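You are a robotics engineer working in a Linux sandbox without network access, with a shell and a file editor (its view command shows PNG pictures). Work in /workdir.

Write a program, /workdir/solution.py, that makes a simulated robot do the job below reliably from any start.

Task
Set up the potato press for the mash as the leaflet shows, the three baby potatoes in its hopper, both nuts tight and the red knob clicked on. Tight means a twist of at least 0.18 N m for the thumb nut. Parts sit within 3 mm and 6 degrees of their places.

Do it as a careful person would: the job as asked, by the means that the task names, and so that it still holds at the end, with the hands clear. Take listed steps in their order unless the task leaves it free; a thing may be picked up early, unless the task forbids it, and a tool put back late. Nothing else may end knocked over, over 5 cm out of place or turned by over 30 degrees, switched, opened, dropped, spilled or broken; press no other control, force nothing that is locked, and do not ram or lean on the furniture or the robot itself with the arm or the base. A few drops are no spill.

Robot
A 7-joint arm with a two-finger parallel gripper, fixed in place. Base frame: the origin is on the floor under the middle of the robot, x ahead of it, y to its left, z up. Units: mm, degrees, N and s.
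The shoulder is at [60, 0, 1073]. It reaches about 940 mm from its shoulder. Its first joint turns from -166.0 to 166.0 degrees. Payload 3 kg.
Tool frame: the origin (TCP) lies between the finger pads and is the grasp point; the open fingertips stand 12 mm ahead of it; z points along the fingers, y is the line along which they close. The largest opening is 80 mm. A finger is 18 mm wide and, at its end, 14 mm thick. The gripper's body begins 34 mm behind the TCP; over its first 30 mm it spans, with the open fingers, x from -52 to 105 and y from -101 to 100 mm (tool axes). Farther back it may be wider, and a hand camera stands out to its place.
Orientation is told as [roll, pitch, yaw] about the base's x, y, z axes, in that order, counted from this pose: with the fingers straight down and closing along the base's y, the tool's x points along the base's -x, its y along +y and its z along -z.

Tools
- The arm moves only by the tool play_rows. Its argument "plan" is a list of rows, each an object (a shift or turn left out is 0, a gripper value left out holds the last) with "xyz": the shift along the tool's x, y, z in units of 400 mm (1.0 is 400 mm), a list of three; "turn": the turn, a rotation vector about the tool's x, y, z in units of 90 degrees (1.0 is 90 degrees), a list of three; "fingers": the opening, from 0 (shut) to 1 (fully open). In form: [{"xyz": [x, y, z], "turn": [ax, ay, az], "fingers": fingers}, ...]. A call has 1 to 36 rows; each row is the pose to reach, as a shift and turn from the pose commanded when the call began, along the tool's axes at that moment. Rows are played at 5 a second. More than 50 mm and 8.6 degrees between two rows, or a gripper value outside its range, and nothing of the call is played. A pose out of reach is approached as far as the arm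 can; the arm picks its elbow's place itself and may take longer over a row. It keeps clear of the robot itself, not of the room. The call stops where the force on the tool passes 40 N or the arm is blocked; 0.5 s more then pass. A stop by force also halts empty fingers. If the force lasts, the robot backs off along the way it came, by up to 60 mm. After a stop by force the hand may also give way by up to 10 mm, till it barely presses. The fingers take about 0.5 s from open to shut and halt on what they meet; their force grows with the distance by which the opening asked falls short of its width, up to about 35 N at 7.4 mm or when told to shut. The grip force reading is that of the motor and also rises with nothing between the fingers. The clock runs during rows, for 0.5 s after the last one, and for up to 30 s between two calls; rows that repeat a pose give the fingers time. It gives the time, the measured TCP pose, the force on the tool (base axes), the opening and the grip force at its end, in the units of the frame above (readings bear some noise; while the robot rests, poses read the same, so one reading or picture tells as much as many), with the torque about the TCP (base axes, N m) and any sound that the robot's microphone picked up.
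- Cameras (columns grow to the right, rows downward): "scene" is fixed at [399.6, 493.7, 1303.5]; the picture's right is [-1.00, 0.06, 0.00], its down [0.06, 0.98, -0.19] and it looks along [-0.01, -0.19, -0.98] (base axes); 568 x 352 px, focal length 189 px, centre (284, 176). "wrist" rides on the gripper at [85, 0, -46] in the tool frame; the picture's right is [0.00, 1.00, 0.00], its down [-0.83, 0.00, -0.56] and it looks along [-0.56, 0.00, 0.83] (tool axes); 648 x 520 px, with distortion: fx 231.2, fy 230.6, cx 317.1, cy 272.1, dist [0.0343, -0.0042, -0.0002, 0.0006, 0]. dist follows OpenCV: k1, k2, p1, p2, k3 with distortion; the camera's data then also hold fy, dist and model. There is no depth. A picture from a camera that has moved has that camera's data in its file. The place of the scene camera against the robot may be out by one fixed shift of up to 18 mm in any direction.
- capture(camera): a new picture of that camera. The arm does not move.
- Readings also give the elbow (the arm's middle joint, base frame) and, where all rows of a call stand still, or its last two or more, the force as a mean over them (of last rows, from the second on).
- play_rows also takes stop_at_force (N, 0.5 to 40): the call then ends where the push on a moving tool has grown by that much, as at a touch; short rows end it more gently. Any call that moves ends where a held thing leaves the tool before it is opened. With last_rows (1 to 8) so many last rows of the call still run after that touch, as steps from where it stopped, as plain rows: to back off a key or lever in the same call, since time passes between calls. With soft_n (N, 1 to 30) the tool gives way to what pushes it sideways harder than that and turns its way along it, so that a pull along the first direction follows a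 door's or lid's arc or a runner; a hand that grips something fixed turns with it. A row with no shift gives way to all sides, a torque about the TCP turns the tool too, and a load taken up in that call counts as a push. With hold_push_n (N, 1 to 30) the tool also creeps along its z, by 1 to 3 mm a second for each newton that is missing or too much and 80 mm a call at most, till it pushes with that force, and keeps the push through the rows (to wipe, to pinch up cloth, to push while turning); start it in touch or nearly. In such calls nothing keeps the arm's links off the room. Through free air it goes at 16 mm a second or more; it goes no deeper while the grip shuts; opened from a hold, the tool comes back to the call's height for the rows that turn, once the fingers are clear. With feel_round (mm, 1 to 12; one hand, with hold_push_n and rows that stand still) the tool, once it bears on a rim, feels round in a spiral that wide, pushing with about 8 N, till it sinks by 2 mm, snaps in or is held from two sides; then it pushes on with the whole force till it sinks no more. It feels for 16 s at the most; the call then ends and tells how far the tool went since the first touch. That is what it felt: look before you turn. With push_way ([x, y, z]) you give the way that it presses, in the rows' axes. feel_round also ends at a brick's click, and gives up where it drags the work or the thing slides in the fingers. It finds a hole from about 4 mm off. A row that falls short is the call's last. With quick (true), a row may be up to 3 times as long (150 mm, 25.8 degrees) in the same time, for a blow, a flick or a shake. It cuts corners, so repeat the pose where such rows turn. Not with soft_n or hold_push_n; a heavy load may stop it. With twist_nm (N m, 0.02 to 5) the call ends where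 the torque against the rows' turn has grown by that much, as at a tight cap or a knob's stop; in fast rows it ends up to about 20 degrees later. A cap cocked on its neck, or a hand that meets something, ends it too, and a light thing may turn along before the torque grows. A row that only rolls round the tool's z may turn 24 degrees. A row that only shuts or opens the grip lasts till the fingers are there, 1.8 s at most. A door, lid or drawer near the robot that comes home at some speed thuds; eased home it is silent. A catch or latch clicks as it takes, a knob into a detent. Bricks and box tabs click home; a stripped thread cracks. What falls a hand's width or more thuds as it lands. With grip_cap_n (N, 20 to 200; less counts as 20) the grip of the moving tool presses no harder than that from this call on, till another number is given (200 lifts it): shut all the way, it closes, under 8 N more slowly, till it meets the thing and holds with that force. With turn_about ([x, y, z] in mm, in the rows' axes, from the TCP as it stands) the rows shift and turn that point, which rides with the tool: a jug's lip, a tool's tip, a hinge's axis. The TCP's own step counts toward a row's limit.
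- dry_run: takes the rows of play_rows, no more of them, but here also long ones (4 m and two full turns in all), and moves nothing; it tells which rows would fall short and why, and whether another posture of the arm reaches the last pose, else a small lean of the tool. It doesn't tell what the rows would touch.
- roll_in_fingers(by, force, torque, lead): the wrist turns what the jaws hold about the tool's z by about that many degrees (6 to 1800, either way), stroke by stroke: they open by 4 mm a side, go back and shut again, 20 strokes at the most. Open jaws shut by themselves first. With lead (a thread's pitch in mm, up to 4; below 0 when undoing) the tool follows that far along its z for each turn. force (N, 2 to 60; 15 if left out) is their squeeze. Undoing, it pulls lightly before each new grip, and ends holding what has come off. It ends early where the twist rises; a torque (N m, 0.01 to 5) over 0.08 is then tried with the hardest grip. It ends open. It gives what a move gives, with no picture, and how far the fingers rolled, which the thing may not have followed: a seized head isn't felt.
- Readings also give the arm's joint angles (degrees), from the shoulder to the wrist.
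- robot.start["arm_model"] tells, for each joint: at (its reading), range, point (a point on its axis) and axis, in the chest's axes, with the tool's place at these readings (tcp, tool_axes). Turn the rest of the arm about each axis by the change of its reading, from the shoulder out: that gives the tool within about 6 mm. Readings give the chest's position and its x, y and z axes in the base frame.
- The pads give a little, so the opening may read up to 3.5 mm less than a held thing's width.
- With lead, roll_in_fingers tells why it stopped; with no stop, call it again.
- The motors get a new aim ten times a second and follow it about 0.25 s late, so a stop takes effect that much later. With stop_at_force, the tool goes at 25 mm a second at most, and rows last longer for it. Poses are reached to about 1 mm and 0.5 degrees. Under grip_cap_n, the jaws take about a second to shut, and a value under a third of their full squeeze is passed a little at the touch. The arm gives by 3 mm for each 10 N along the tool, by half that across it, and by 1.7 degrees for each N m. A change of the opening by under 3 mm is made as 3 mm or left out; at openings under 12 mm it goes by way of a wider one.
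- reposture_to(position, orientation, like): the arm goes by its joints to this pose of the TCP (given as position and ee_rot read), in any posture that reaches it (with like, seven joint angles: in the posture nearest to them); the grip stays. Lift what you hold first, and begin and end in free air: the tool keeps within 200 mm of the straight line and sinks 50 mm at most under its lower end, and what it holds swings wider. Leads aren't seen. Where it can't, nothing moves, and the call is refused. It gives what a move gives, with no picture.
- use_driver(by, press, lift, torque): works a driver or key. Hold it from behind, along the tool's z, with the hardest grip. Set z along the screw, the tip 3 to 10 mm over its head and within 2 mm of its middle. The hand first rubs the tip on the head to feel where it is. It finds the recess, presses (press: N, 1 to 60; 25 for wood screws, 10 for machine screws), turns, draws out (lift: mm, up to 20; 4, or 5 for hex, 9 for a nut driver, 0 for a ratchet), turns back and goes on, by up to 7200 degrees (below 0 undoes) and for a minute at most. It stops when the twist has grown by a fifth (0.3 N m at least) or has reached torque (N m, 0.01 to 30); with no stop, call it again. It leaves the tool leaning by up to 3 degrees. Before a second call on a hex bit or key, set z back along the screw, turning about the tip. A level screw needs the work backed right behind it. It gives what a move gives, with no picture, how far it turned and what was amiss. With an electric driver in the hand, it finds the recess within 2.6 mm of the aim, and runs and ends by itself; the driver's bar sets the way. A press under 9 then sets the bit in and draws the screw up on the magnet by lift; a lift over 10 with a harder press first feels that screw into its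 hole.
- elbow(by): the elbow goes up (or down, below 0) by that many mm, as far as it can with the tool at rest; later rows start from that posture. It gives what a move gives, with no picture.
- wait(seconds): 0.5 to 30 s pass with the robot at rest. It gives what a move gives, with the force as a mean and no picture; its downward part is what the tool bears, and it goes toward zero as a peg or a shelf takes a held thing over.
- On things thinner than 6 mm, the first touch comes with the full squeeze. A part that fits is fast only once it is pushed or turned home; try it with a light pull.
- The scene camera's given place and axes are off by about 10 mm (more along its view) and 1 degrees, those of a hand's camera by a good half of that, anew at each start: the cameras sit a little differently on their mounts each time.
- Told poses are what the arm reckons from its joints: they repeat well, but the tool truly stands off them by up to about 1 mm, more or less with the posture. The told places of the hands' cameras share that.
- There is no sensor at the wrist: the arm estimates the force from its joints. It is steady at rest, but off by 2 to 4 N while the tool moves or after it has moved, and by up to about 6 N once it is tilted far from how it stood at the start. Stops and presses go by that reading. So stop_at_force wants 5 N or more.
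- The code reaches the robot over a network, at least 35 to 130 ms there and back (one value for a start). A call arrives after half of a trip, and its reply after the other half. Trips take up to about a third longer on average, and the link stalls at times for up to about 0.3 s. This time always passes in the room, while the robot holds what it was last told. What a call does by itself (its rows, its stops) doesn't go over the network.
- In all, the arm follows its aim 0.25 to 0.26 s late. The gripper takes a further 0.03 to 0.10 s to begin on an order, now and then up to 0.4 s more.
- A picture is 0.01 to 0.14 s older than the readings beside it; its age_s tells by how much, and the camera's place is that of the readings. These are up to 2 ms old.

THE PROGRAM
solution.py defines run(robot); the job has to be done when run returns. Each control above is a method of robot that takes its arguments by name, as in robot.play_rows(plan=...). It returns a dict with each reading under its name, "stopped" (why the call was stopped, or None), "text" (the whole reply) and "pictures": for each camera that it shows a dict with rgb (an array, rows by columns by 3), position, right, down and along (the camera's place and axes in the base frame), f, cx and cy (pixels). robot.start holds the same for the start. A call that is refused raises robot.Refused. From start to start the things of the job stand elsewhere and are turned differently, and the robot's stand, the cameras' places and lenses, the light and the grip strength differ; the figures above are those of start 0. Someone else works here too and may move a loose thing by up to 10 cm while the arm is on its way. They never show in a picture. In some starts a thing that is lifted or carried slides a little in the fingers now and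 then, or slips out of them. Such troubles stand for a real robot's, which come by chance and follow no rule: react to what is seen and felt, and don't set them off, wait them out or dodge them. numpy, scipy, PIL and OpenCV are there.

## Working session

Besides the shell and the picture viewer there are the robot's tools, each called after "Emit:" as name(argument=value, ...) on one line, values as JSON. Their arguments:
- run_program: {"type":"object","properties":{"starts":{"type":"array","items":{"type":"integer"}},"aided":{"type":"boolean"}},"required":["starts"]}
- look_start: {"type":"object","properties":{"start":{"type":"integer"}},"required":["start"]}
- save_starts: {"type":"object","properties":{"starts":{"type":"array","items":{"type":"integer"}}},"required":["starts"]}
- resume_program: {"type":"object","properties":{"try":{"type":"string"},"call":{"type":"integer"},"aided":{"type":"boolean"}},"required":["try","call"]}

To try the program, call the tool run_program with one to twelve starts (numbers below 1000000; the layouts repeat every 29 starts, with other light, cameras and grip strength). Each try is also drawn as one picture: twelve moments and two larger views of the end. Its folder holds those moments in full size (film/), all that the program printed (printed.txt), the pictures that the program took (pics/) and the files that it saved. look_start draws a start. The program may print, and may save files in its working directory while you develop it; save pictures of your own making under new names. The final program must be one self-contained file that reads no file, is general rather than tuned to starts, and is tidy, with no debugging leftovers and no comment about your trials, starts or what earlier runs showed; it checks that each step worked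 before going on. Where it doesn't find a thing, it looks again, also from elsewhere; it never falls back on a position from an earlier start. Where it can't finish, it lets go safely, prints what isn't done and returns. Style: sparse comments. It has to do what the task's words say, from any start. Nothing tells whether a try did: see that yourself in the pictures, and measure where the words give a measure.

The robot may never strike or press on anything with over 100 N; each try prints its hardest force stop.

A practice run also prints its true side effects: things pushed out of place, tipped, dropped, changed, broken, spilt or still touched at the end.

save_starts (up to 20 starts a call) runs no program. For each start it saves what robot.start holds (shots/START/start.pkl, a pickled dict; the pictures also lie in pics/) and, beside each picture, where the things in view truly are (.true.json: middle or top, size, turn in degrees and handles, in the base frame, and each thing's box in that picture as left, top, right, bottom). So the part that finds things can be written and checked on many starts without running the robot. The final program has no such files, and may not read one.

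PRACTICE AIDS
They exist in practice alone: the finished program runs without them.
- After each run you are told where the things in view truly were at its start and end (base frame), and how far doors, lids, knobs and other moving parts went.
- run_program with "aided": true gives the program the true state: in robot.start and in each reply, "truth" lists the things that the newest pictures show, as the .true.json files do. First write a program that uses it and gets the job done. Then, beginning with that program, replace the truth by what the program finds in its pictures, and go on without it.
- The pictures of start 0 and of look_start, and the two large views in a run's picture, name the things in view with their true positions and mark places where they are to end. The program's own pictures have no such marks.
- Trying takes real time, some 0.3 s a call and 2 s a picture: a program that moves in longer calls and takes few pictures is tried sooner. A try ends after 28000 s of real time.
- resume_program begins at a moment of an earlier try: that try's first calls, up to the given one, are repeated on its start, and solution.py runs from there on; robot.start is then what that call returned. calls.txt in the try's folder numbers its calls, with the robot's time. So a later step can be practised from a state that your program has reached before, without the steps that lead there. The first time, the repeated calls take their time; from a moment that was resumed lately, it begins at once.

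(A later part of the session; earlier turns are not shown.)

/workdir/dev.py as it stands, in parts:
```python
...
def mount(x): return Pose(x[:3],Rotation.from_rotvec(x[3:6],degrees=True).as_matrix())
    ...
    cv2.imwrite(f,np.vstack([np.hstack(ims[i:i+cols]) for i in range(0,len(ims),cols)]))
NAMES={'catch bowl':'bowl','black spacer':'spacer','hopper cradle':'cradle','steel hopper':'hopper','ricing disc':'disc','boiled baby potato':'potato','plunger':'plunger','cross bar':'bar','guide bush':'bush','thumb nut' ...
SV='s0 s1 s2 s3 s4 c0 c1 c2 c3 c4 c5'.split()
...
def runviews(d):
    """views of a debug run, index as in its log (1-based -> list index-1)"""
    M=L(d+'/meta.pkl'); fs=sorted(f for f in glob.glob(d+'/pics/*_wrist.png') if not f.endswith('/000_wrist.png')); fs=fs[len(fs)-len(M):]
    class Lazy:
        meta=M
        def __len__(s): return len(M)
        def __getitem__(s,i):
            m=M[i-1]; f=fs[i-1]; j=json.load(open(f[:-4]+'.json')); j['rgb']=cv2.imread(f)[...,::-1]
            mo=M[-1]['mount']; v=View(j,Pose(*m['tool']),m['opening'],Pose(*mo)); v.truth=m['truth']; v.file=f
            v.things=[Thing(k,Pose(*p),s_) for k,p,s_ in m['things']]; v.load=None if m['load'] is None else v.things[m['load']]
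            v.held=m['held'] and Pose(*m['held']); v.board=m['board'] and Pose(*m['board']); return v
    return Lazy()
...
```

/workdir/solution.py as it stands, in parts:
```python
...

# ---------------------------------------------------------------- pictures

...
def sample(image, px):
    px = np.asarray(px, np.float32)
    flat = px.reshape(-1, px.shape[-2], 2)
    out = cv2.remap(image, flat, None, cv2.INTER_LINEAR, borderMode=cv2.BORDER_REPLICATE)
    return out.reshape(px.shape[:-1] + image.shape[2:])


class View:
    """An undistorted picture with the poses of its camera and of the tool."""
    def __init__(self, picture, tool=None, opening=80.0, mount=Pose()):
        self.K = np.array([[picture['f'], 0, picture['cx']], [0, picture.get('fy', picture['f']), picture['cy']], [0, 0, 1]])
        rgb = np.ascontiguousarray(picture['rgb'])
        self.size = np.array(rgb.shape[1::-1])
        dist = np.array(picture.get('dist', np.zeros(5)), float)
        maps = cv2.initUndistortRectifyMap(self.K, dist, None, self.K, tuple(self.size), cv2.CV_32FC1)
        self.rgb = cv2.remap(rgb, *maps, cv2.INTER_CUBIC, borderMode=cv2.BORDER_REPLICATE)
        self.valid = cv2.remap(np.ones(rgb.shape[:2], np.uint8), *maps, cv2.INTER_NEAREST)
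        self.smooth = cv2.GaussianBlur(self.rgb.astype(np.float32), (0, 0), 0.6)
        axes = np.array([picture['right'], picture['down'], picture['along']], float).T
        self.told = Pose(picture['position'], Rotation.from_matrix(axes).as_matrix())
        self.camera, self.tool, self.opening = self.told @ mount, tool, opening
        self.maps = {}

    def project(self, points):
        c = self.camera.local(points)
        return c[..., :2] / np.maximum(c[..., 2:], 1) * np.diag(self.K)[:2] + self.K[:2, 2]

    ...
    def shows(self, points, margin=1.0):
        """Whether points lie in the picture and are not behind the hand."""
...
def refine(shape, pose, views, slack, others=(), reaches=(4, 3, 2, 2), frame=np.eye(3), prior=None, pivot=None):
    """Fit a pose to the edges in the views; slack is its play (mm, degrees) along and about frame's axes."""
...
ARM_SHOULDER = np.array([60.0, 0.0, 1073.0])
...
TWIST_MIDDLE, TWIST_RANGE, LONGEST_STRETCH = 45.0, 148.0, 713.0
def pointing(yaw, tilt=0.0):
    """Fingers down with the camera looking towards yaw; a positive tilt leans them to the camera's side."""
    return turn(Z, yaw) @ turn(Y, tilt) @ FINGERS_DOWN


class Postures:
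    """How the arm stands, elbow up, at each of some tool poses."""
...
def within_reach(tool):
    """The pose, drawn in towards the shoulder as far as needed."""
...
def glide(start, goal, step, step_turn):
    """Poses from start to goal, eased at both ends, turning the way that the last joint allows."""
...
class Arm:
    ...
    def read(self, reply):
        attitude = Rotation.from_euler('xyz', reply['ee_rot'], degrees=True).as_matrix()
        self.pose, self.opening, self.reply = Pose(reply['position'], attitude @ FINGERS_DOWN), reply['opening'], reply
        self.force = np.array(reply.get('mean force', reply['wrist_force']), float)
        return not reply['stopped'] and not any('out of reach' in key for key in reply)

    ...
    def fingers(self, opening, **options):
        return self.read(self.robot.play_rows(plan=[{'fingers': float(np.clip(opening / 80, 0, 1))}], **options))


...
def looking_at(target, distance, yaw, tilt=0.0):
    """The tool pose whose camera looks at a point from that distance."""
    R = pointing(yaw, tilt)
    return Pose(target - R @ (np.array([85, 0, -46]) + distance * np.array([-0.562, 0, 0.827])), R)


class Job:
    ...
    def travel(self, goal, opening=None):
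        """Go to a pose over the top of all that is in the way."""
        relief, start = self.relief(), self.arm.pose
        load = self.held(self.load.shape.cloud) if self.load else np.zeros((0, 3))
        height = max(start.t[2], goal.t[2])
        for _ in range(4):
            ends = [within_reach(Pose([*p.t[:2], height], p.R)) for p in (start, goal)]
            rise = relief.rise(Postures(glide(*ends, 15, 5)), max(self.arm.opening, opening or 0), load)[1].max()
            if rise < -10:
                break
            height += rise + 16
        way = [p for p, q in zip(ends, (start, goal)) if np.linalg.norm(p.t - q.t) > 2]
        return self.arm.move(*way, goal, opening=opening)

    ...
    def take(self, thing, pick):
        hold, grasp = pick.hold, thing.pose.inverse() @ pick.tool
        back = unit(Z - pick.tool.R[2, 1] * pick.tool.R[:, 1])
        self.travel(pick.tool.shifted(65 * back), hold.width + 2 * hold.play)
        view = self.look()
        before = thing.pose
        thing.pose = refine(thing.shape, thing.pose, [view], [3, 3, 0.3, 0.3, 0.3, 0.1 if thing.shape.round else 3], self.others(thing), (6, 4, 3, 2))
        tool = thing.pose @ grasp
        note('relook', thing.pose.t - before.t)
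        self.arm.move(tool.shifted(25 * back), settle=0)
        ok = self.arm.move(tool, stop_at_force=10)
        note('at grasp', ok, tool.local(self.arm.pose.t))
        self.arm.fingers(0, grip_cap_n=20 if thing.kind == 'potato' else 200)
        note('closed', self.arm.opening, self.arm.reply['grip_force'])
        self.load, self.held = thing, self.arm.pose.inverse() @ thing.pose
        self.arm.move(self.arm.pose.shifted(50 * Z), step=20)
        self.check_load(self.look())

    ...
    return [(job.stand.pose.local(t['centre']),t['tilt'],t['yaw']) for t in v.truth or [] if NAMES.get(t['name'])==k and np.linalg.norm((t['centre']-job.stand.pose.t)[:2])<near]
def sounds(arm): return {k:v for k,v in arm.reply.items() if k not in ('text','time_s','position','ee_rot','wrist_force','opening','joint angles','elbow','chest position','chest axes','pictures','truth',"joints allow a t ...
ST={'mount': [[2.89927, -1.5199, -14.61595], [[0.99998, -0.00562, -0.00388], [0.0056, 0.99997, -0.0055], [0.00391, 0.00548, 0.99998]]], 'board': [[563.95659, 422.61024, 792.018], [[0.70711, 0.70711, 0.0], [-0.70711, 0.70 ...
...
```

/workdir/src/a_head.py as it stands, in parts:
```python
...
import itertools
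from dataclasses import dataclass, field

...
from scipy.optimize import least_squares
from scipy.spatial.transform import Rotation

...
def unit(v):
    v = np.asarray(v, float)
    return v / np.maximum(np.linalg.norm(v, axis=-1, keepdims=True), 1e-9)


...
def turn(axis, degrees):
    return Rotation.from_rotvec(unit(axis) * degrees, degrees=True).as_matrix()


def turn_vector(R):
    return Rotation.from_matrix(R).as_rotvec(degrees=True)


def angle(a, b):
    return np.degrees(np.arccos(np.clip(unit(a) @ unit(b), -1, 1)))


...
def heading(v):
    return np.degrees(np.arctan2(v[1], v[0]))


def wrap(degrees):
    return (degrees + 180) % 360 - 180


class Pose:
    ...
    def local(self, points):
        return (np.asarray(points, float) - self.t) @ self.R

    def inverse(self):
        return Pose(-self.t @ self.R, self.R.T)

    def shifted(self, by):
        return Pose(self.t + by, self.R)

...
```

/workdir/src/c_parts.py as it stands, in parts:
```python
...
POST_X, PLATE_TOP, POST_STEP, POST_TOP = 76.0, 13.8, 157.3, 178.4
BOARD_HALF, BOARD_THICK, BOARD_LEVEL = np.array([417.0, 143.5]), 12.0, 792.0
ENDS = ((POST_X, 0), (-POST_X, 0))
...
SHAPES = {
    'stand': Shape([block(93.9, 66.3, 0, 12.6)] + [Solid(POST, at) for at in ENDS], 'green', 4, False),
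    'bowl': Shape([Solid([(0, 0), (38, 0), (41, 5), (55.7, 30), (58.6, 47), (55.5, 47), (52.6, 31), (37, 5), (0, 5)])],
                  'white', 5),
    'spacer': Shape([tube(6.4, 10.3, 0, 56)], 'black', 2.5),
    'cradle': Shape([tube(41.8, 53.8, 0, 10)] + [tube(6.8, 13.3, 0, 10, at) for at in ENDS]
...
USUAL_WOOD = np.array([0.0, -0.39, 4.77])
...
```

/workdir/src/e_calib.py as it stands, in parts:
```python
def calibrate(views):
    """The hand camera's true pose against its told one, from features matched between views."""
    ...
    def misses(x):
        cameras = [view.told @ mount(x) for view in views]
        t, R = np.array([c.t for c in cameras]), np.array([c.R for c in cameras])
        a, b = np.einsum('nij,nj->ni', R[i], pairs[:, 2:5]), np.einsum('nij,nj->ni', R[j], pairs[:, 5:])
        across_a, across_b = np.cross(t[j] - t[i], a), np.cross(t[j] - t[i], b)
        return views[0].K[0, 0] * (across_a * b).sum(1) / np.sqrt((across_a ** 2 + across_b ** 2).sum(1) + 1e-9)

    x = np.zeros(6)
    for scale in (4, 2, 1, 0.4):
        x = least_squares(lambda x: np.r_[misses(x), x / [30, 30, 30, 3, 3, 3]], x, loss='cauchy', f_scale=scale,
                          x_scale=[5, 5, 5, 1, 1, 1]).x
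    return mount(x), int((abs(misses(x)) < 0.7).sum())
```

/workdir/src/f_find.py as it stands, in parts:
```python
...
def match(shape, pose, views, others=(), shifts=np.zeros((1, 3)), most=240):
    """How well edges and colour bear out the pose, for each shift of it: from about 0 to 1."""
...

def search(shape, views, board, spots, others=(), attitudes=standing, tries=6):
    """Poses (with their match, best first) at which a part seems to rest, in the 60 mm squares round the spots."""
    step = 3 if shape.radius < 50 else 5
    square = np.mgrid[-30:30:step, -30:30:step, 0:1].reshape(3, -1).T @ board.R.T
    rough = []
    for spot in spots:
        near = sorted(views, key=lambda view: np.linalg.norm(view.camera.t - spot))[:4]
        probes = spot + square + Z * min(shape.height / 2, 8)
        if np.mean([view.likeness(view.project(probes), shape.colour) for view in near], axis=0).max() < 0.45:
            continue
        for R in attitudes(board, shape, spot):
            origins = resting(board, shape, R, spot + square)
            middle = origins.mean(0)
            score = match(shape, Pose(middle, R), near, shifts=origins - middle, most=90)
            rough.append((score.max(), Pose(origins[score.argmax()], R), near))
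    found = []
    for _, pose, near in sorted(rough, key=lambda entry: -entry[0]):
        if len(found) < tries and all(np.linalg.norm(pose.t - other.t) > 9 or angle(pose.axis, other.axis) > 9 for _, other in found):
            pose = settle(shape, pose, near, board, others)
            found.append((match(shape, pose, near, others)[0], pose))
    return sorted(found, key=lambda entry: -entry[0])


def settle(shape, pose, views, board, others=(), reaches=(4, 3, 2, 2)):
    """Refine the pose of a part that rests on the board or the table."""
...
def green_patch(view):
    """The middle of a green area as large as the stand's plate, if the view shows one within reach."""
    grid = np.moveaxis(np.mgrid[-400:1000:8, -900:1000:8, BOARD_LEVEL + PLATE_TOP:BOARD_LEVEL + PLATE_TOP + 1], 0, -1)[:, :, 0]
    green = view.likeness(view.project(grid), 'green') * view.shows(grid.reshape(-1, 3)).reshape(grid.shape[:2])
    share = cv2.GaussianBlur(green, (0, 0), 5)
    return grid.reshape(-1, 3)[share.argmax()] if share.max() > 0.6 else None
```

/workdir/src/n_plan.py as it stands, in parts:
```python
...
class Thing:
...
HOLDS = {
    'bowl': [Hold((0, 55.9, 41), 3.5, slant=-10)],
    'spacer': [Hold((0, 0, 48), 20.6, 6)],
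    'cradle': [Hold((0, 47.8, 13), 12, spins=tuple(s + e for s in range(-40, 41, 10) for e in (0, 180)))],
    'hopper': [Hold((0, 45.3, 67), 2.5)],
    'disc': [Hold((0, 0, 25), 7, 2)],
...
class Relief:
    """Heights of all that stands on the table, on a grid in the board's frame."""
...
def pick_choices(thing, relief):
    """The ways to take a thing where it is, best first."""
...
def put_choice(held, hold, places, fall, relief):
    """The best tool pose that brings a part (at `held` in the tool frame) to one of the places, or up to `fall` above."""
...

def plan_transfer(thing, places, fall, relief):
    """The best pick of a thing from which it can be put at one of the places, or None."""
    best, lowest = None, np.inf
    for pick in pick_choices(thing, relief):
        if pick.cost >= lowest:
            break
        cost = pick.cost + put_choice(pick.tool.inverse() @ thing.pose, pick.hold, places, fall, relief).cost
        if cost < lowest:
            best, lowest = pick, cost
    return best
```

```bash
cd /workdir && python - <<'E'
s=open('src/c_parts.py').read()
s+='''
# How many there are of each part, in the order of searching, and the least match that counts as seeing it.
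PARTS = {'cradle': 1, 'bar': 1, 'knob': 1, 'nut': 2, 'potato': 3, 'bowl': 1, 'plunger': 1, 'disc': 1, 'hopper': 1,
         'spacer': 2, 'bush': 1}
LEAST_MATCH = {'stand': 0.3, 'cradle': 0.38, 'bar': 0.38, 'knob': 0.35, 'nut': 0.22, 'potato': 0.2, 'bowl': 0.35,
               'plunger': 0.38, 'disc': 0.33, 'hopper': 0.24, 'spacer': 0.35, 'bush': 0.36}


@dataclass
class Step:
    """Where a part's underside belongs, from which height it threads in, and how far it may slide there by itself."""
    kind: str
    seat: tuple
    entry: float
    fall: float = 3.0


STEPS = [
    Step('bowl', (0, 0, PLATE_TOP), 20),
    *[Step('spacer', (*at, PLATE_TOP), POST_TOP, 95) for at in ENDS],
    Step('cradle', (0, 0, 69.8), POST_TOP),
    Step('hopper', (0, 0, 71.8), 80),
    Step('disc', (0, 0, 83.8), 146, 15),
    *[Step('potato', (0, 0, 87), 146, 62) for _ in range(3)],
    Step('plunger', (0, 0, 116.5), 146),
    Step('bar', (0, 0, POST_STEP), 210),
    Step('bush', (0, 0, 158.4), 210),
    *[Step('nut', (*at, 169), POST_TOP, 12) for at in ENDS],
    Step('knob', (0, 0, 199), 210, 12),
]
'''
open('src/c_parts.py','w').write(s)

s=open('src/n_plan.py').read()
old=s[s.index("def plan_transfer"):]
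new='''def plan_transfer(thing, places, fall, relief, in_line=False):
    """The best pick of a thing from which it can be put at one of the places, or None."""
    best, lowest = None, np.inf
    for pick in pick_choices(thing, relief):
        if pick.cost >= lowest:
            break
        if in_line and angle(pick.tool.axis, -Z) > 1:
            continue
        cost = pick.cost + put_choice(pick.tool.inverse() @ thing.pose, pick.hold, places, fall, relief).cost
        if cost < lowest:
            best, lowest = pick, cost
    return best


def spun(shape, pose, step=10):
    """The poses that look the same as this one."""
    return [pose @ Pose(R=turn(Z, spin)) for spin in range(0, 360, step if shape.round else 180)]


def overlap(a, b):
    """The share of one thing that lies within another."""
    gaps = cKDTree(b.pose(b.shape.cloud)).query(a.pose(a.shape.cloud), distance_upper_bound=4)[0]
    return np.isfinite(gaps).mean()
'''
s=s.replace(old,new)
open('src/n_plan.py','w').write(s)
s=open('src/a_head.py').read()
s=s.replace("from scipy.spatial.transform","from scipy.spatial import cKDTree\nfrom scipy.spatial.transform").replace("dataclass, field","dataclass")
open('src/a_head.py','w').write(s)
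E
cat > src/p_job.py <<'E'
# ---------------------------------------------------------------- looking, taking and putting down

class Mishap(Exception):
    """Something went wrong that another attempt may put right."""


def looking_at(target, distance, yaw, tilt=0.0):
    """The tool pose whose camera looks at a point from that distance."""
    R = pointing(yaw, tilt)
    return Pose(target - R @ (np.array([85, 0, -46]) + distance * np.array([-0.562, 0, 0.827])), R)


def way_out(tool):
    """The steepest direction in which the open fingers slide off a part."""
    return unit(Z - tool.R[2, 1] * tool.R[:, 1])


class Bench:
    """The arm, and what is known of the things on the table."""

    def __init__(self, robot):
        self.robot, self.arm = robot, Arm(robot)
        self.mount, self.wood, self.board, self.stand = Pose(), USUAL_WOOD, None, None
        self.things, self.overview = [], []
        self.load = self.hold = self.held = self.seen_held = None

    @property
    def outward(self):
        return heading(self.board.R[:, 1])

    def look(self):
        picture = self.robot.capture(camera='wrist')['pictures']['wrist']
        return View(picture, self.arm.pose, self.arm.opening, self.mount, self.wood)

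    def relief(self, without=None, extra=()):
        return Relief(self.board, [t for t in self.things if t is not without and t is not self.load] + list(extra))

    def others(self, thing):
        return [(t.shape, t.pose) for t in self.things
                if t is not thing and np.linalg.norm((t.pose.t - thing.pose.t)[:2]) < 200]

    def move(self, *goals, **options):
        if not self.arm.move(*goals, **options):
            raise Mishap(self.arm.reply['stopped'] or 'a pose was out of reach')

    def travel(self, goal, opening=None):
        """Go to a pose over the top of all that is in the way."""
        relief, start = self.relief(), self.arm.pose
        load = self.held(self.load.shape.cloud) if self.load else np.zeros((0, 3))
        height = max(start.t[2], goal.t[2])
        for _ in range(4):
            ends = [within_reach(Pose([*p.t[:2], height], p.R)) for p in (start, goal)]
            rise = relief.rise(Postures(glide(*ends, 15, 5)), max(self.arm.opening, opening or 0), load)[1].max()
            if rise < -10:
                break
            height += rise + 16
        way = [p for p, q in zip(ends, (start, goal)) if np.linalg.norm(p.t - q.t) > 2]
        self.move(*way, goal, opening=opening)

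    def look_at(self, target, distance, yaw, tilt=0.0):
        self.travel(within_reach(looking_at(target, distance, self.outward + yaw, tilt)), 80)
        return self.look()

    def stand_hints(self):
        for name, picture in self.robot.start['pictures'].items():
            yield green_patch(View(picture, self.arm.pose if name == 'wrist' else None))
        for azimuth in (90, 45, 0, -45):
            self.arm.move(Pose(turn(Z, azimuth) @ [450, 0, BOARD_LEVEL + 300], pointing(azimuth)))
            yield green_patch(self.look())

    def find_stand(self):
        shape = SHAPES['stand']
        for hint in (hint for hint in self.stand_hints() if hint is not None):
            azimuth = heading(hint - ARM_SHOULDER)
            self.arm.move(within_reach(looking_at(hint + 50 * Z, 330, azimuth)))
            frame = Pose([*hint[:2], BOARD_LEVEL])
            found = search(shape, [self.look()], frame, frame(np.mgrid[-30:31:60, -30:31:60, 0:1].reshape(3, -1).T))
            if found and found[0][0] > LEAST_MATCH['stand']:
                self.board = min(spun(shape, found[0][1]), key=lambda p: abs(wrap(heading(p.R[:, 1]) - azimuth)))
                self.stand = Thing('stand', self.board, True)
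                self.things.append(self.stand)
                note('stand', found[0][0], self.board.t, self.outward)
                return
        raise Mishap('the stand is not to be seen')

    def sweep(self, height=260, back=50):
        views = []
        for u in (370, 185, 0, -185, -370):
            self.travel(within_reach(Pose(self.board((u, -back, height)), pointing(self.outward))), 80)
            views.append(self.look())
        return views

    def survey(self):
        """Calibrate the hand camera, measure the stand and find the parts."""
        views = self.sweep()
        for yaw, tilt, target, distance in ((-70, 0, (0, 0, 60), 330), (0, -22, (0, 0, 130), 260), (0, 22, (0, -40, 60), 290),
                                            (80, 0, (0, -20, 60), 330), (170, 0, (0, -60, 60), 330), (170, 25, (0, -20, 60), 290)):
            self.arm.move(within_reach(looking_at(self.board(target), distance, self.outward + yaw, tilt)))
            views.append(self.look())
        self.mount = calibrate(views)
        for view in views:
            view.camera = view.told @ self.mount
        self.board = self.stand.pose = refine(self.stand.shape, self.board, views, [20, 20, 9, 0.01, 0.01, 9], reaches=(9, 6, 4, 3, 2, 2))
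        wood = self.board(np.mgrid[-400:400:20, -130:130:20, 0:1].reshape(3, -1).T)
        self.wood = np.median(np.vstack([sample(v.tones, v.project(wood[v.shows(wood, 6)])) for v in views[:5]]), axis=0)
        for view in views:
            view.wood = self.wood
        note('stand', self.board.t, self.outward, match(self.stand.shape, self.board, views)[0] * 100, self.wood * 100)
        self.take_stock(views[:5])

    def missing(self, kind):
        return PARTS[kind] - sum(t.kind == kind for t in self.things)

    def take_stock(self, views):
        """Forget the loose parts that are no longer where they were, and search for those that are missing."""
        self.overview = views
        for thing in [t for t in self.things if not t.seated]:
            near = nearest_views(views, thing.middle)
            thing.pose = settle(thing.shape, thing.pose, near, self.board, self.others(thing))
            if match(thing.shape, thing.pose, near, self.others(thing))[0] < LEAST_MATCH[thing.kind]:
                note('gone', thing.kind)
                self.things.remove(thing)
        spots = self.board(np.mgrid[-480:601:60, -150:151:60, 0:1].reshape(3, -1).T)
        for attitudes, kind in itertools.product((standing, fallen), PARTS):
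            if self.missing(kind):
                others = [(t.shape, t.pose) for t in self.things]
                for score, pose in search(SHAPES[kind], views, self.board, spots, others, attitudes):
                    thing = Thing(kind, pose)
                    if score > LEAST_MATCH[kind] and self.missing(kind) and all(overlap(thing, t) < 0.3 for t in self.things):
                        self.things.append(thing)
                        note('found', kind, round(score * 100), self.board.local(thing.middle), angle(pose.axis, Z), error(self, thing, views))

    def take(self, thing, pick):
        """Look at a part from close by, grasp it and lift it."""
        grasp, back, planned = thing.pose.inverse() @ pick.tool, way_out(pick.tool), thing.middle
        self.travel(pick.tool.shifted(65 * back), pick.hold.width + 2 * pick.hold.play)
        view, others = self.look(), self.others(thing)
        views = [view] + (nearest_views(self.overview, planned) if angle(thing.pose.axis, Z) > 6 else [])
        thing.pose = settle(thing.shape, thing.pose, views, self.board, others, (6, 4, 3, 2))
        score = match(thing.shape, thing.pose, [view], others)[0]
        note('relook', round(score * 100), thing.middle - planned, error(self, thing, [view]))
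        if score < 0.7 * LEAST_MATCH[thing.kind] or np.linalg.norm(thing.middle - planned) > 5:
            raise Mishap(f'the {thing.kind} has moved')
        tool = thing.pose @ grasp
        self.move(tool.shifted(25 * back), settle=0)
        self.arm.move(tool, stop_at_force=10)
        if np.linalg.norm(self.arm.pose.t - tool.t) > 3:
            raise Mishap(f'the hand met something on its way to the {thing.kind}')
        self.close_softly() if thing.kind == 'potato' else self.arm.fingers(0)
        note('closed', self.arm.opening, self.arm.reply['grip_force'], tool.local(self.arm.pose.t))
        if self.arm.opening < 1.5 or abs(self.arm.opening - pick.hold.width) > 5:
            raise Mishap(f'the fingers missed the {thing.kind}')
        view, tool = self.look(), self.arm.pose
        centred = thing.pose.shifted(tool.R[:, 1] * -tool.local(thing.pose(pick.hold.at))[1])
        slack = [2, 2, 0.15, 0.3, 0.3, 0.01 if thing.shape.round else 3]
        thing.pose = refine(thing.shape, centred, [view], slack, others, (8, 5, 3, 2))
        self.load, self.hold, self.held = thing, pick.hold, tool.inverse() @ thing.pose
        self.seen_held = self.fit_in_hand(view, self.held)
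        note('gripped', round(100 * match(thing.shape, thing.pose, [view], others)[0]), (thing.middle - centred(thing.shape.middle)) @ tool.R,
             'loose', self.seen_held(thing.shape.middle) - self.held(thing.shape.middle), turn_vector(self.seen_held.R @ self.held.R.T), error(self, thing, [view]))
        self.move(tool.shifted(50 * Z), step=20)

    def close_softly(self):
        """Close in on soft food a little at a time; the jaws only make such small changes by way of a wider opening."""
        for opening in np.arange(37, 25, -0.8):
            self.arm.fingers(opening)
            if self.arm.reply['grip_force'] > 1.5:
                return
            self.arm.fingers(opening + 4)
        raise Mishap('the fingers missed the potato')

    def fit_in_hand(self, view, held):
        pose = refine(self.load.shape, view.tool @ held, [view], [1.5, 0.5, 1.5, 1, 3, 0.5], (), (12, 8, 5, 3, 2), view.tool.R,
                      pivot=held.inverse().t)
        return view.tool.inverse() @ pose

    def check_load(self, view):
        """Follow a part that has slid in the fingers; True if it has."""
        thing, now = self.load, self.fit_in_hand(view, self.seen_held)
        before, after = (match(thing.shape, view.tool @ held, [view])[0] for held in (self.seen_held, now))
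        thing.pose = view.tool @ self.held
        note('in hand', round(before * 100), round(after * 100), now(thing.shape.middle) - self.seen_held(thing.shape.middle),
             turn_vector(now.R @ self.seen_held.R.T), self.arm.opening, error(self, thing, [view], view.tool.R))
        slid = after > 1.3 * before + 0.03
        if slid:
            self.held, self.seen_held = now @ self.seen_held.inverse() @ self.held, now
        thing.pose = view.tool @ self.held
        return slid

    def lower(self, place):
        """Bring the load down to a place, feeling for the way if it catches."""
        goal = place @ self.held.inverse()
        for attempt in range(5):
            self.arm.move(goal, stop_at_force=8, step=4)
            short = self.arm.pose.t[2] - goal.t[2]
            note('down', short, self.arm.force, (self.arm.reply['stopped'] or '')[:60], self.arm.reply.get('heard', ''))
            self.check_grip()
            if short < 2:
                return
            if attempt:
                self.feel_round()
                goal = Pose([*self.arm.pose.t[:2], goal.t[2]], goal.R)
        raise Mishap(f'the {self.load.kind} does not go down')

    def feel_round(self):
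        start = self.arm.pose
        self.arm.read(self.robot.play_rows(plan=[{}] * 5, hold_push_n=6, feel_round=4, push_way=(-Z @ start.R).tolist()))
        note('felt', self.arm.pose.t - start.t, (self.arm.reply['stopped'] or '')[:70])

    def holding(self):
        return self.load is not None and self.arm.opening > max(self.hold.width - 7, 1.5) and self.arm.reply['grip_force'] > 0.7

    def check_grip(self):
        if not self.holding():
            raise Mishap(f'the {self.load.kind} has slipped out')

    def release(self):
        thing, tool = self.load, self.arm.pose
        thing.pose = tool @ self.held
        self.arm.fingers(self.arm.opening + 8)
        note('released', self.arm.reply.get('heard', ''))
        self.load = None
        self.move(tool.shifted(60 * way_out(tool)), step=20)

    def free_places(self, thing):
        """Places on the board at which a thing stands clear of all others and can be taken from above."""
        relief = self.relief(thing, self.finished(STEPS))
        spots = self.board(np.mgrid[-380:381:20, -120:121:20, 0:1].reshape(3, -1).T)
        gaps = cKDTree(np.vstack([t.pose(t.shape.points) for t in self.things if t is not thing])[:, :2]).query(spots[:, :2])[0]
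        u, v, _ = abs(self.board.local(spots)).T
        room = np.minimum(gaps - 15, np.minimum(BOARD_HALF[0] - u, BOARD_HALF[1] - v) - 8) - thing.shape.radius
        hold = HOLDS[thing.kind][0]
        held = Pose(hold.at, pointing(0)).inverse()
        rated = []
        for spot, spare in zip(spots[room > 0], room[room > 0]):
            places = [Pose(spot, self.board.R @ turn(Z, spin)) for spin in range(0, 360, 30)]
            rated.append((put_choice(held, hold, places, hold.give, relief).cost - min(spare, 30) / 60, places))
        rated.sort(key=lambda entry: entry[0])
        return [place for cost, places in rated[:8] if cost < np.inf for place in places]

    def finished(self, steps):
        return [Thing(step.kind, self.stand.pose @ Pose(step.seat), True) for step in steps]

    def park(self, thing):
        """Stand a part, held already or not, at a free place on the board."""
        places = self.free_places(thing)
        if places and not self.load:
            pick = plan_transfer(thing, places, 4, self.relief(thing))
            if pick:
                self.take(thing, pick)
        choice = self.load and places and put_choice(self.held, self.hold, places, 4, self.relief())
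        if not choice or choice.cost == np.inf:
            raise Mishap(f'there is no way to set the {thing.kind} down')
        place = choice.tool @ self.held
        note('parking', thing.kind, self.board.local(place.t))
        self.travel(choice.tool.shifted(15 * Z))
        self.check_load(self.look())
        self.lower(place)
        self.release()
        thing.pose = settle(thing.shape, place, [self.look()], self.board, self.others(thing), (8, 6, 4, 3, 2))


E
cat > src/q_job.py <<'E'
# ---------------------------------------------------------------- the job

class Job(Bench):
    def seated(self, kind):
        return [t for t in self.things if t.kind == kind and t.seated]

    @property
    def rod_top(self):
        plunger = self.seated('plunger')[0]
        return plunger.pose(Z * plunger.shape.height)

    def places(self, step):
        """The poses at which the step's part may be let go."""
        seat = self.stand.pose @ Pose(step.seat)
        if step.kind == 'potato':
            ring = [seat @ Pose(R=turn(Z, a)) @ Pose(23 * Y) for a in range(0, 360, 10)]
            gaps = np.array([min([np.linalg.norm((t.pose.t - p.t)[:2]) for t in self.seated('potato')], default=0) for p in ring])
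            return [q for p, gap in zip(ring, gaps) if gap >= min(gaps.max() - 1.5, 42) for q in spun(SHAPES['potato'], p)]
        if step.kind == 'knob':
            seat.t = self.rod_top + Z
        return spun(SHAPES[step.kind], seat.shifted(Z * (12 if step.kind == 'nut' else 0.4)))

    def clear_the_way(self):
        """Move the parts that the growing press would put out of the hand's reach."""
        kinds = [step.kind for step in STEPS]
        for thing in [t for t in self.things if not t.seated]:
            due = len(kinds) - kinds[::-1].index(thing.kind) - 1
            still_loose = [t for t in self.things if t is not thing and t.kind not in kinds[:due]]
            picks = pick_choices(thing, Relief(self.board, still_loose + self.finished(STEPS[:due])))
            if np.linalg.norm(self.board.local(thing.middle)[:2]) < 170 and (not picks or picks[0].cost > 1):
                note('===== clear', thing.kind, picks[0].cost if picks else None)
                try:
                    self.park(thing)
                except Mishap as mishap:
                    self.recover(mishap)

    def fetch(self, step):
        loose = [t for t in self.things if t.kind == step.kind and not t.seated]
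        if not loose:
            raise Mishap(f'the {step.kind} is not to be seen')
        for parked in (False, True):
            picks = [(plan_transfer(t, self.places(step), step.fall, self.relief(t), step.kind == 'nut'), t) for t in loose
                     if t.shape.radius > 25 or angle(t.pose.axis, Z) < 6]
            picks = sorted([entry for entry in picks if entry[0]], key=lambda entry: entry[0].cost)
            if picks:
                pick, thing = picks[0]
                note('pick', self.board.local(thing.middle), 'lean', angle(pick.tool.axis, -Z), 'cost', pick.cost)
                return self.take(thing, pick)
            if not parked:
                self.park(max(loose, key=lambda t: len(pick_choices(t, self.relief(t)))))
        raise Mishap(f'there is no way to take the {step.kind}')

    def hover(self, step):
        """Carry the load to just over its entry and return the place that it is to go down to."""
        choice = put_choice(self.held, self.hold, self.places(step), step.fall, self.relief())
        if choice.cost == np.inf:
            raise Mishap(f'the {step.kind} is held the wrong way')
        place = choice.tool @ self.held
        if step.kind == 'nut':
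            yaw = heading(place.t - ARM_SHOULDER) + TWIST_MIDDLE + 90
            place = Pose(place.t, pointing(yaw) @ self.held.R)
        over = place.shifted(Z * max(self.stand.pose.t[2] + step.entry + 8 - place.t[2], 8))
        if step.kind in ('bar', 'bush', 'knob'):
            over.t = self.rod_top + 8 * Z
        self.travel(over @ self.held.inverse())
        view = self.look()
        self.check_grip()
        self.check_load(view)
        others = self.others(self.stand)
        stand = refine(self.stand.shape, self.stand.pose, [view], [1, 1, 0.2, 0.1, 0.1, 0.5], others)
        note('stand', round(100 * match(self.stand.shape, stand, [view], others)[0]), (stand.t - self.stand.pose.t) @ self.board.R,
             'rise', choice.rise, 'lean', angle(self.arm.pose.axis, -Z))
        self.move(over @ self.held.inverse())
        if step.kind in ('bar', 'bush'):
            self.lower(over.shifted(-22 * Z))
            self.move(Pose([*place.t[:2], self.stand.pose.t[2] + POST_TOP + 3], place.R) @ self.held.inverse(), step=3)
        return place

    def check_seat(self, thing, seat, views):
        """Record a part as seated if it is seen at its seat."""
        shape, others = thing.shape, self.others(thing)
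        seat = min(spun(shape, seat), key=lambda p: np.linalg.norm(turn_vector(p.R @ thing.pose.R.T)))
        slack = [2, 2, 4, 3, 3, 0.01] if len(views) > 1 else [2, 2, 1, 2, 2, 0.01 if shape.round else 2]
        thing.pose = refine(shape, seat, views, slack, others, (8, 6, 4, 3, 2, 2))
        score, off = match(shape, thing.pose, views, others)[0], seat.local(thing.middle) - shape.middle
        note('seat', round(score * 100), round(100 * match(shape, seat, views, others)[0]), off, angle(thing.pose.axis, Z), 'true', truly(self, thing, views, seat))
        if score < 0.4 * LEAST_MATCH[thing.kind]:
            raise Mishap(f'the {thing.kind} does not sit')
        if thing.kind != 'plunger':
            thing.pose = seat
        thing.seated = True

    def look_at_rod(self):
        return [self.look_at(self.stand.pose((0, 0, 195)), 150, yaw) for yaw in (-45, 45)]

    def count_potatoes(self):
        """Find the potatoes that lie in the hopper."""
        self.travel(Pose(self.stand.pose((0, 70, 215)), pointing(self.outward)), 80)
        view, shape = self.look(), SHAPES['potato']
        walls = [(t.shape, t.pose) for t in self.seated('hopper')]
        shifts = np.mgrid[-32:33:1.5, -32:33:1.5, 0:1].reshape(3, -1).T
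        shifts = shifts[np.linalg.norm(shifts, axis=1) < 32]
        poses = [self.stand.pose @ Pose((0, 0, 87), turn(Z, yaw)) for yaw in range(0, 180, 30)]
        scores = np.array([match(shape, pose, [view], shifts=shifts) for pose in poses])
        self.things = [t for t in self.things if t not in self.seated('potato')]
        for _ in range(PARTS['potato']):
            k, n = np.unravel_index(scores.argmax(), scores.shape)
            pose = refine(shape, poses[k].shifted(shifts[n]), [view], [3, 3, 0.5, 0.1, 0.1, 20], walls)
            score = match(shape, pose, [view], walls)[0]
            note('potato in hopper', round(score * 100), self.stand.pose.local(pose(shape.middle)), error(self, Thing('potato', pose), [view]))
            if score < 0.6 * LEAST_MATCH['potato']:
                break
            self.things.append(Thing('potato', pose, True))
            scores[:, np.linalg.norm(shifts - shifts[n], axis=1) < 22] = 0
        return len(self.seated('potato'))

    def fit_potato(self, step):
        thing, before = self.load, len(self.seated('potato'))
        self.lower(self.hover(step))
        self.release()
        thing.seated = True
        if self.count_potatoes() <= before:
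            raise Mishap('the potato is not in the hopper')

    def fit_plainly(self, step):
        thing = self.load
        self.lower(self.hover(step))
        self.release()
        self.check_seat(thing, self.stand.pose @ Pose(step.seat), self.look_at_rod() if step.kind == 'plunger' else [self.look()])

    def load_height(self):
        return self.stand.pose.local((self.arm.pose @ self.held).t)[2]

    def roll(self, degrees, step, **options):
        count = int(np.ceil(abs(degrees) / step))
        plan = [{'turn': [0, 0, degrees * (k + 1) / count / 90]} for k in range(count)]
        self.arm.read(self.robot.play_rows(plan=plan, **options))
        return self.arm.reply['moment'][2]

    def start_nut(self):
        """Set the nut on the tip of its post and turn it till the thread holds it."""
        self.arm.move(self.arm.pose.shifted(Z * (POST_TOP - 7 - self.load_height())), stop_at_force=5, step=1)
        note('nut touch', self.load_height(), self.arm.force)
        self.feel_round()
        note('nut felt', self.load_height())
        for _ in range(2):
            self.roll(100, 12, hold_push_n=4)
        note('nut turned', self.load_height(), self.arm.opening)
        start = self.arm.pose
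        self.arm.move(start.shifted(5 * Z), stop_at_force=6, step=0.7)
        note('nut pulled', self.arm.pose.t - start.t, self.arm.force)
        self.check_grip()
        if self.arm.pose.t[2] - start.t[2] > 3.5:
            return False
        self.arm.move(start, step=1)
        return True

    def tighten(self):
        """Turn the seated nut on with the full grip until the wrist feels enough twist."""
        self.arm.move(Pose(self.arm.pose.t, pointing(heading(self.arm.pose.t - ARM_SHOULDER) + TWIST_MIDDLE + 40)))
        idle = np.mean([self.roll(2.5, 3) for _ in range(8)])
        self.arm.fingers(0)
        self.check_grip()
        twists = []
        while len(twists) < 30 and (len(twists) < 4 or np.mean(twists[-4:]) < TIGHT + 0.1):
            twists.append(self.roll(2.5, 3) - idle)
        note('tighten', round(idle * 100), np.round(np.array(twists) * 100), self.arm.reply.get('heard', ''))
        return np.mean(twists[-6:]) > TIGHT + 0.03

    def fit_nut(self, step):
        thing = self.load
        self.hover(step)
        if not self.start_nut():
            raise Mishap('the nut does not take the thread')
        thing.pose, thing.seated = self.stand.pose @ Pose(step.seat), True
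        for _ in range(6):
            self.arm.read(self.robot.roll_in_fingers(by=720, force=15, torque=0.3, lead=1.0))
            note('rolled', self.load_height(), self.arm.reply.get('fingers rolled'), self.arm.reply['stopped'], self.arm.reply.get('heard', ''))
            if self.arm.reply['stopped']:
                if self.tighten():
                    break
                self.arm.fingers(self.hold.width + 12)
        else:
            raise Mishap('the nut does not get tight')
        self.release()
        self.check_seat(thing, self.stand.pose @ Pose(step.seat), [self.look()])

    def fit_knob(self, step):
        thing = self.load
        place = self.hover(step)
        self.arm.move(place.shifted(-20 * Z) @ self.held.inverse(), stop_at_force=5, step=1)
        note('knob touch', self.load_height())
        for force in (10, 15, 20, 25, 30):
            self.arm.read(self.robot.play_rows(plan=[{}] * 8, hold_push_n=force, push_way=(-Z @ self.arm.pose.R).tolist()))
            note('knob', force, self.load_height(), self.arm.reply.get('heard', ''), self.arm.opening)
            if 'snap' in self.arm.reply.get('heard', ''):
                break
        else:
            raise Mishap('the knob does not click')
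        self.release()
        self.check_seat(thing, thing.pose, [self.look()])

    def recover(self, mishap):
        note('MISHAP', mishap, sounds(self.arm))
        if self.holding() and not self.load.seated:
            self.arm.move(self.arm.pose.shifted(40 * Z), step=10)
            self.park(self.load)
        else:
            self.load = None
            self.arm.fingers(min(self.arm.opening + 10, 80))
            self.arm.move(self.arm.pose.shifted(50 * way_out(self.arm.pose)), step=10)
        self.take_stock(self.sweep())

    def carry_out(self, step):
        fit = {'potato': self.fit_potato, 'nut': self.fit_nut, 'knob': self.fit_knob}.get(step.kind, self.fit_plainly)
        for _ in range(4):
            note('=====', step.kind, 't', self.arm.reply['time_s'])
            try:
                self.fetch(step)
                return fit(step)
            except Mishap as mishap:
                self.recover(mishap)
        raise Mishap(f'the {step.kind} could not be fitted')


def run(robot):
    job, left = Job(robot), list(STEPS)
    try:
        job.find_stand()
        job.survey()
        job.clear_the_way()
        while left:
            job.carry_out(left[0])
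            left.pop(0)
    except (Mishap, robot.Refused) as trouble:
        print(f'Stopped, as {trouble}. Not done:', ', '.join(step.kind for step in left))
    job.arm.move(within_reach(job.arm.pose.shifted(60 * Z)))
E
python - <<'E'
s=open('/workdir/src/f_find.py').read()
s=s.replace('''def search(shape''','''def fallen(board, shape, place):
    """The attitudes in which a round part lies when it has fallen over."""
    if not shape.round:
        return []
    profile = np.c_[np.hypot(*shape.points[:, :2].T), shape.points[:, 2] - shape.cloud[:, 2].mean()].round(1)
    hull = ConvexHull(np.vstack([profile, profile * [-1, 1]]))
    attitudes = []
    for ends, (out, up, _) in zip(hull.points[hull.simplices], hull.equations):
        tilt, along = np.degrees(np.arctan2(out, -up)), ends @ [up, -out]
        if along.prod() < 0 and np.ptp(along) > 6 and abs(tilt) > 175:
            attitudes.append(turn(X, 180))
        elif along.prod() < 0 and np.ptp(along) > 6 and tilt > 30:
            attitudes += [turn(Z, yaw) @ turn(X, tilt) for yaw in range(0, 360, 15)]
    return attitudes


def nearest_views(views, place):
    return sorted(views, key=lambda view: np.linalg.norm(view.camera.t - place))[:4]


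def search(shape''')
s=s.replace("near = sorted(views, key=lambda view: np.linalg.norm(view.camera.t - spot))[:4]","near = nearest_views(views, spot)")
open('/workdir/src/f_find.py','w').write(s)
s=open('/workdir/src/a_head.py').read()
s=s.replace("import cKDTree","import ConvexHull, cKDTree")
open('/workdir/src/a_head.py','w').write(s)
s=open('/workdir/src/c_parts.py').read()
s=s.replace("STEPS = [","TIGHT = 0.18\nSTEPS = [")
open('/workdir/src/c_parts.py','w').write(s)
s=open('/workdir/src/e_calib.py').read()
s=s.replace("return mount(x), int((abs(misses(x)) < 0.7).sum())","return mount(x)")
open('/workdir/src/e_calib.py','w').write(s)
E
cat > dbg.py <<'E'


import pickle, time
np.set_printoptions(suppress=True, precision=1, linewidth=200)
NAMES={'catch bowl':'bowl','black spacer':'spacer','hopper cradle':'cradle','steel hopper':'hopper','ricing disc':'disc','boiled baby potato':'potato','plunger':'plunger','cross bar':'bar','guide bush':'bush','thumb nut':'nut','palm knob':'knob','press stand':'stand'}
META=[]
def note(*a):
    with open('log.txt','a') as f: print('[%d]'%len(META),*[round(float(x),1) if isinstance(x,(float,np.floating)) else x for x in a],file=f)
def look(self):
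    r=self.robot.capture(camera='wrist')
    v=View(r['pictures']['wrist'], self.arm.pose, self.arm.opening, self.mount, self.wood); v.truth=r.get('truth')
    P=lambda p: None if p is None else (p.t,p.R)
    META.append(dict(tool=P(self.arm.pose),opening=self.arm.opening,mount=P(self.mount),wood=self.wood,board=P(self.board),things=[(t.kind,P(t.pose),t.seated) for t in self.things],load=self.things.index(self.load) if self.load in self.things else None,held=P(self.held),seen_held=P(self.seen_held),truth=v.truth,time=r.get('time_s')))
    pickle.dump(META,open('meta.pkl','wb'))
    return v
Bench.look=look
def _true(thing,views):
    c=[t for v in views for t in getattr(v,'truth',None) or [] if NAMES.get(t['name'])==thing.kind]
    return min(c,key=lambda t:np.linalg.norm(t['centre']-thing.middle)) if c else None
def error(job,thing,views,R=np.eye(3)):
    t=_true(thing,views)
    return '' if t is None else 'ERR %s t%d'%((t['centre']-thing.middle)@R,t['tilt'])
def truly(job,thing,views,seat):
    t=_true(thing,views)
    return '' if t is None else '%s t%d'%(seat.local(t['centre'])-thing.shape.middle,t['tilt'])
def sounds(arm): return {k:v for k,v in arm.reply.items() if k not in ('text','time_s','position','ee_rot','wrist_force','joint angles','elbow','chest position','chest axes','pictures','truth',"joints allow a turn about the tool's z of")}
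E
cat > mk.sh <<'E'
#!/bin/bash
cat src/*.py dbg.py $1 > solution.py
E
./mk.sh; cat > t12.py <<'E'
from dev import *
for k,sh in SHAPES.items(): print(k,sorted({round(angle(R[:,2],Z)) for R in fallen(None,sh,None)}))
E
python t12.py; python -m pyflakes solution.py 2>/dev/null | head
```

```text
stand []
bowl [180]
spacer [90, 180]
cradle []
hopper [51, 90, 180]
disc [150, 180]
potato []
plunger [114, 180]
bar []
bush [63, 180]
nut [90, 180]
knob [88]
```

Emit:
run_program(starts=[62], aided=true)

```text
start 62: the program ran to its end; ended at 369 s after 190 calls; force stops 0; side effects: press hopper on the floor; picture: runs/024_start62/film.png
truly, at the start (base frame, mm): catch bowl middle [763.0, 295.0, 815.0], turned -90.0 degrees; black spacer middle [594.0, -129.0, 820.0], turned 145.0 degrees; black spacer middle [598.0, -245.0, 820.0], turned -90.0 degrees; hopper cradle middle [773.0, -265.0, 797.0], turned -90.0 degrees; steel hopper middle [768.0, 145.0, 829.0], turned -90.0 degrees; ricing disc middle [636.0, 349.0, 804.0], turned -173.0 degrees; boiled baby potato middle [590.0, 205.0, 806.0], turned -92.0 degrees; boiled baby potato middle [655.0, 151.0, 806.0], turned -22.0 degrees; boiled baby potato middle [607.0, 109.0, 806.0], turned 47.0 degrees; plunger middle [718.0, -521.0, 826.0], turned -78.0 degrees; cross bar middle [666.0, -255.0, 798.0], turned -90.0 degrees; guide bush middle [576.0, -182.0, 801.0], turned 138.0 degrees; thumb nut middle [598.0, -368.0, 799.0], turned -90.0 degrees; thumb nut middle [598.0, -428.0, 799.0], turned -90.0 degrees; palm knob middle [600.0, -502.0, 793.0], turned -168.0 degrees
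truly, at the end (base frame, mm): catch bowl middle [697.0, -51.0, 829.0], turned -69.0 degrees; black spacer middle [698.0, 26.0, 834.0], turned 167.0 degrees; black spacer middle [699.0, -126.0, 834.0], turned -79.0 degrees; hopper cradle middle [697.0, -50.0, 867.0], turned -90.0 degrees; ricing disc middle [636.0, 349.0, 804.0], turned -173.0 degrees; boiled baby potato middle [590.0, 205.0, 806.0], turned -92.0 degrees; boiled baby potato middle [655.0, 151.0, 806.0], turned -22.0 degrees; boiled baby potato middle [607.0, 109.0, 806.0], turned 47.0 degrees; plunger middle [718.0, -521.0, 826.0], turned -78.0 degrees; cross bar middle [666.0, -255.0, 798.0], turned -90.0 degrees; guide bush middle [576.0, -182.0, 801.0], turned 138.0 degrees; thumb nut middle [598.0, -368.0, 799.0], turned -90.0 degrees; thumb nut middle [598.0, -428.0, 799.0], turned -90.0 degrees; palm knob middle [600.0, -502.0, 793.0], turned -168.0 degrees; press leaflet middle [979.0, 163.0, 913.0], turned -92.0 degrees
Stopped, as the hopper could not be fitted. Not done: hopper, disc, potato, potato, potato, plunger, bar, bush, nut, nut, knob
```

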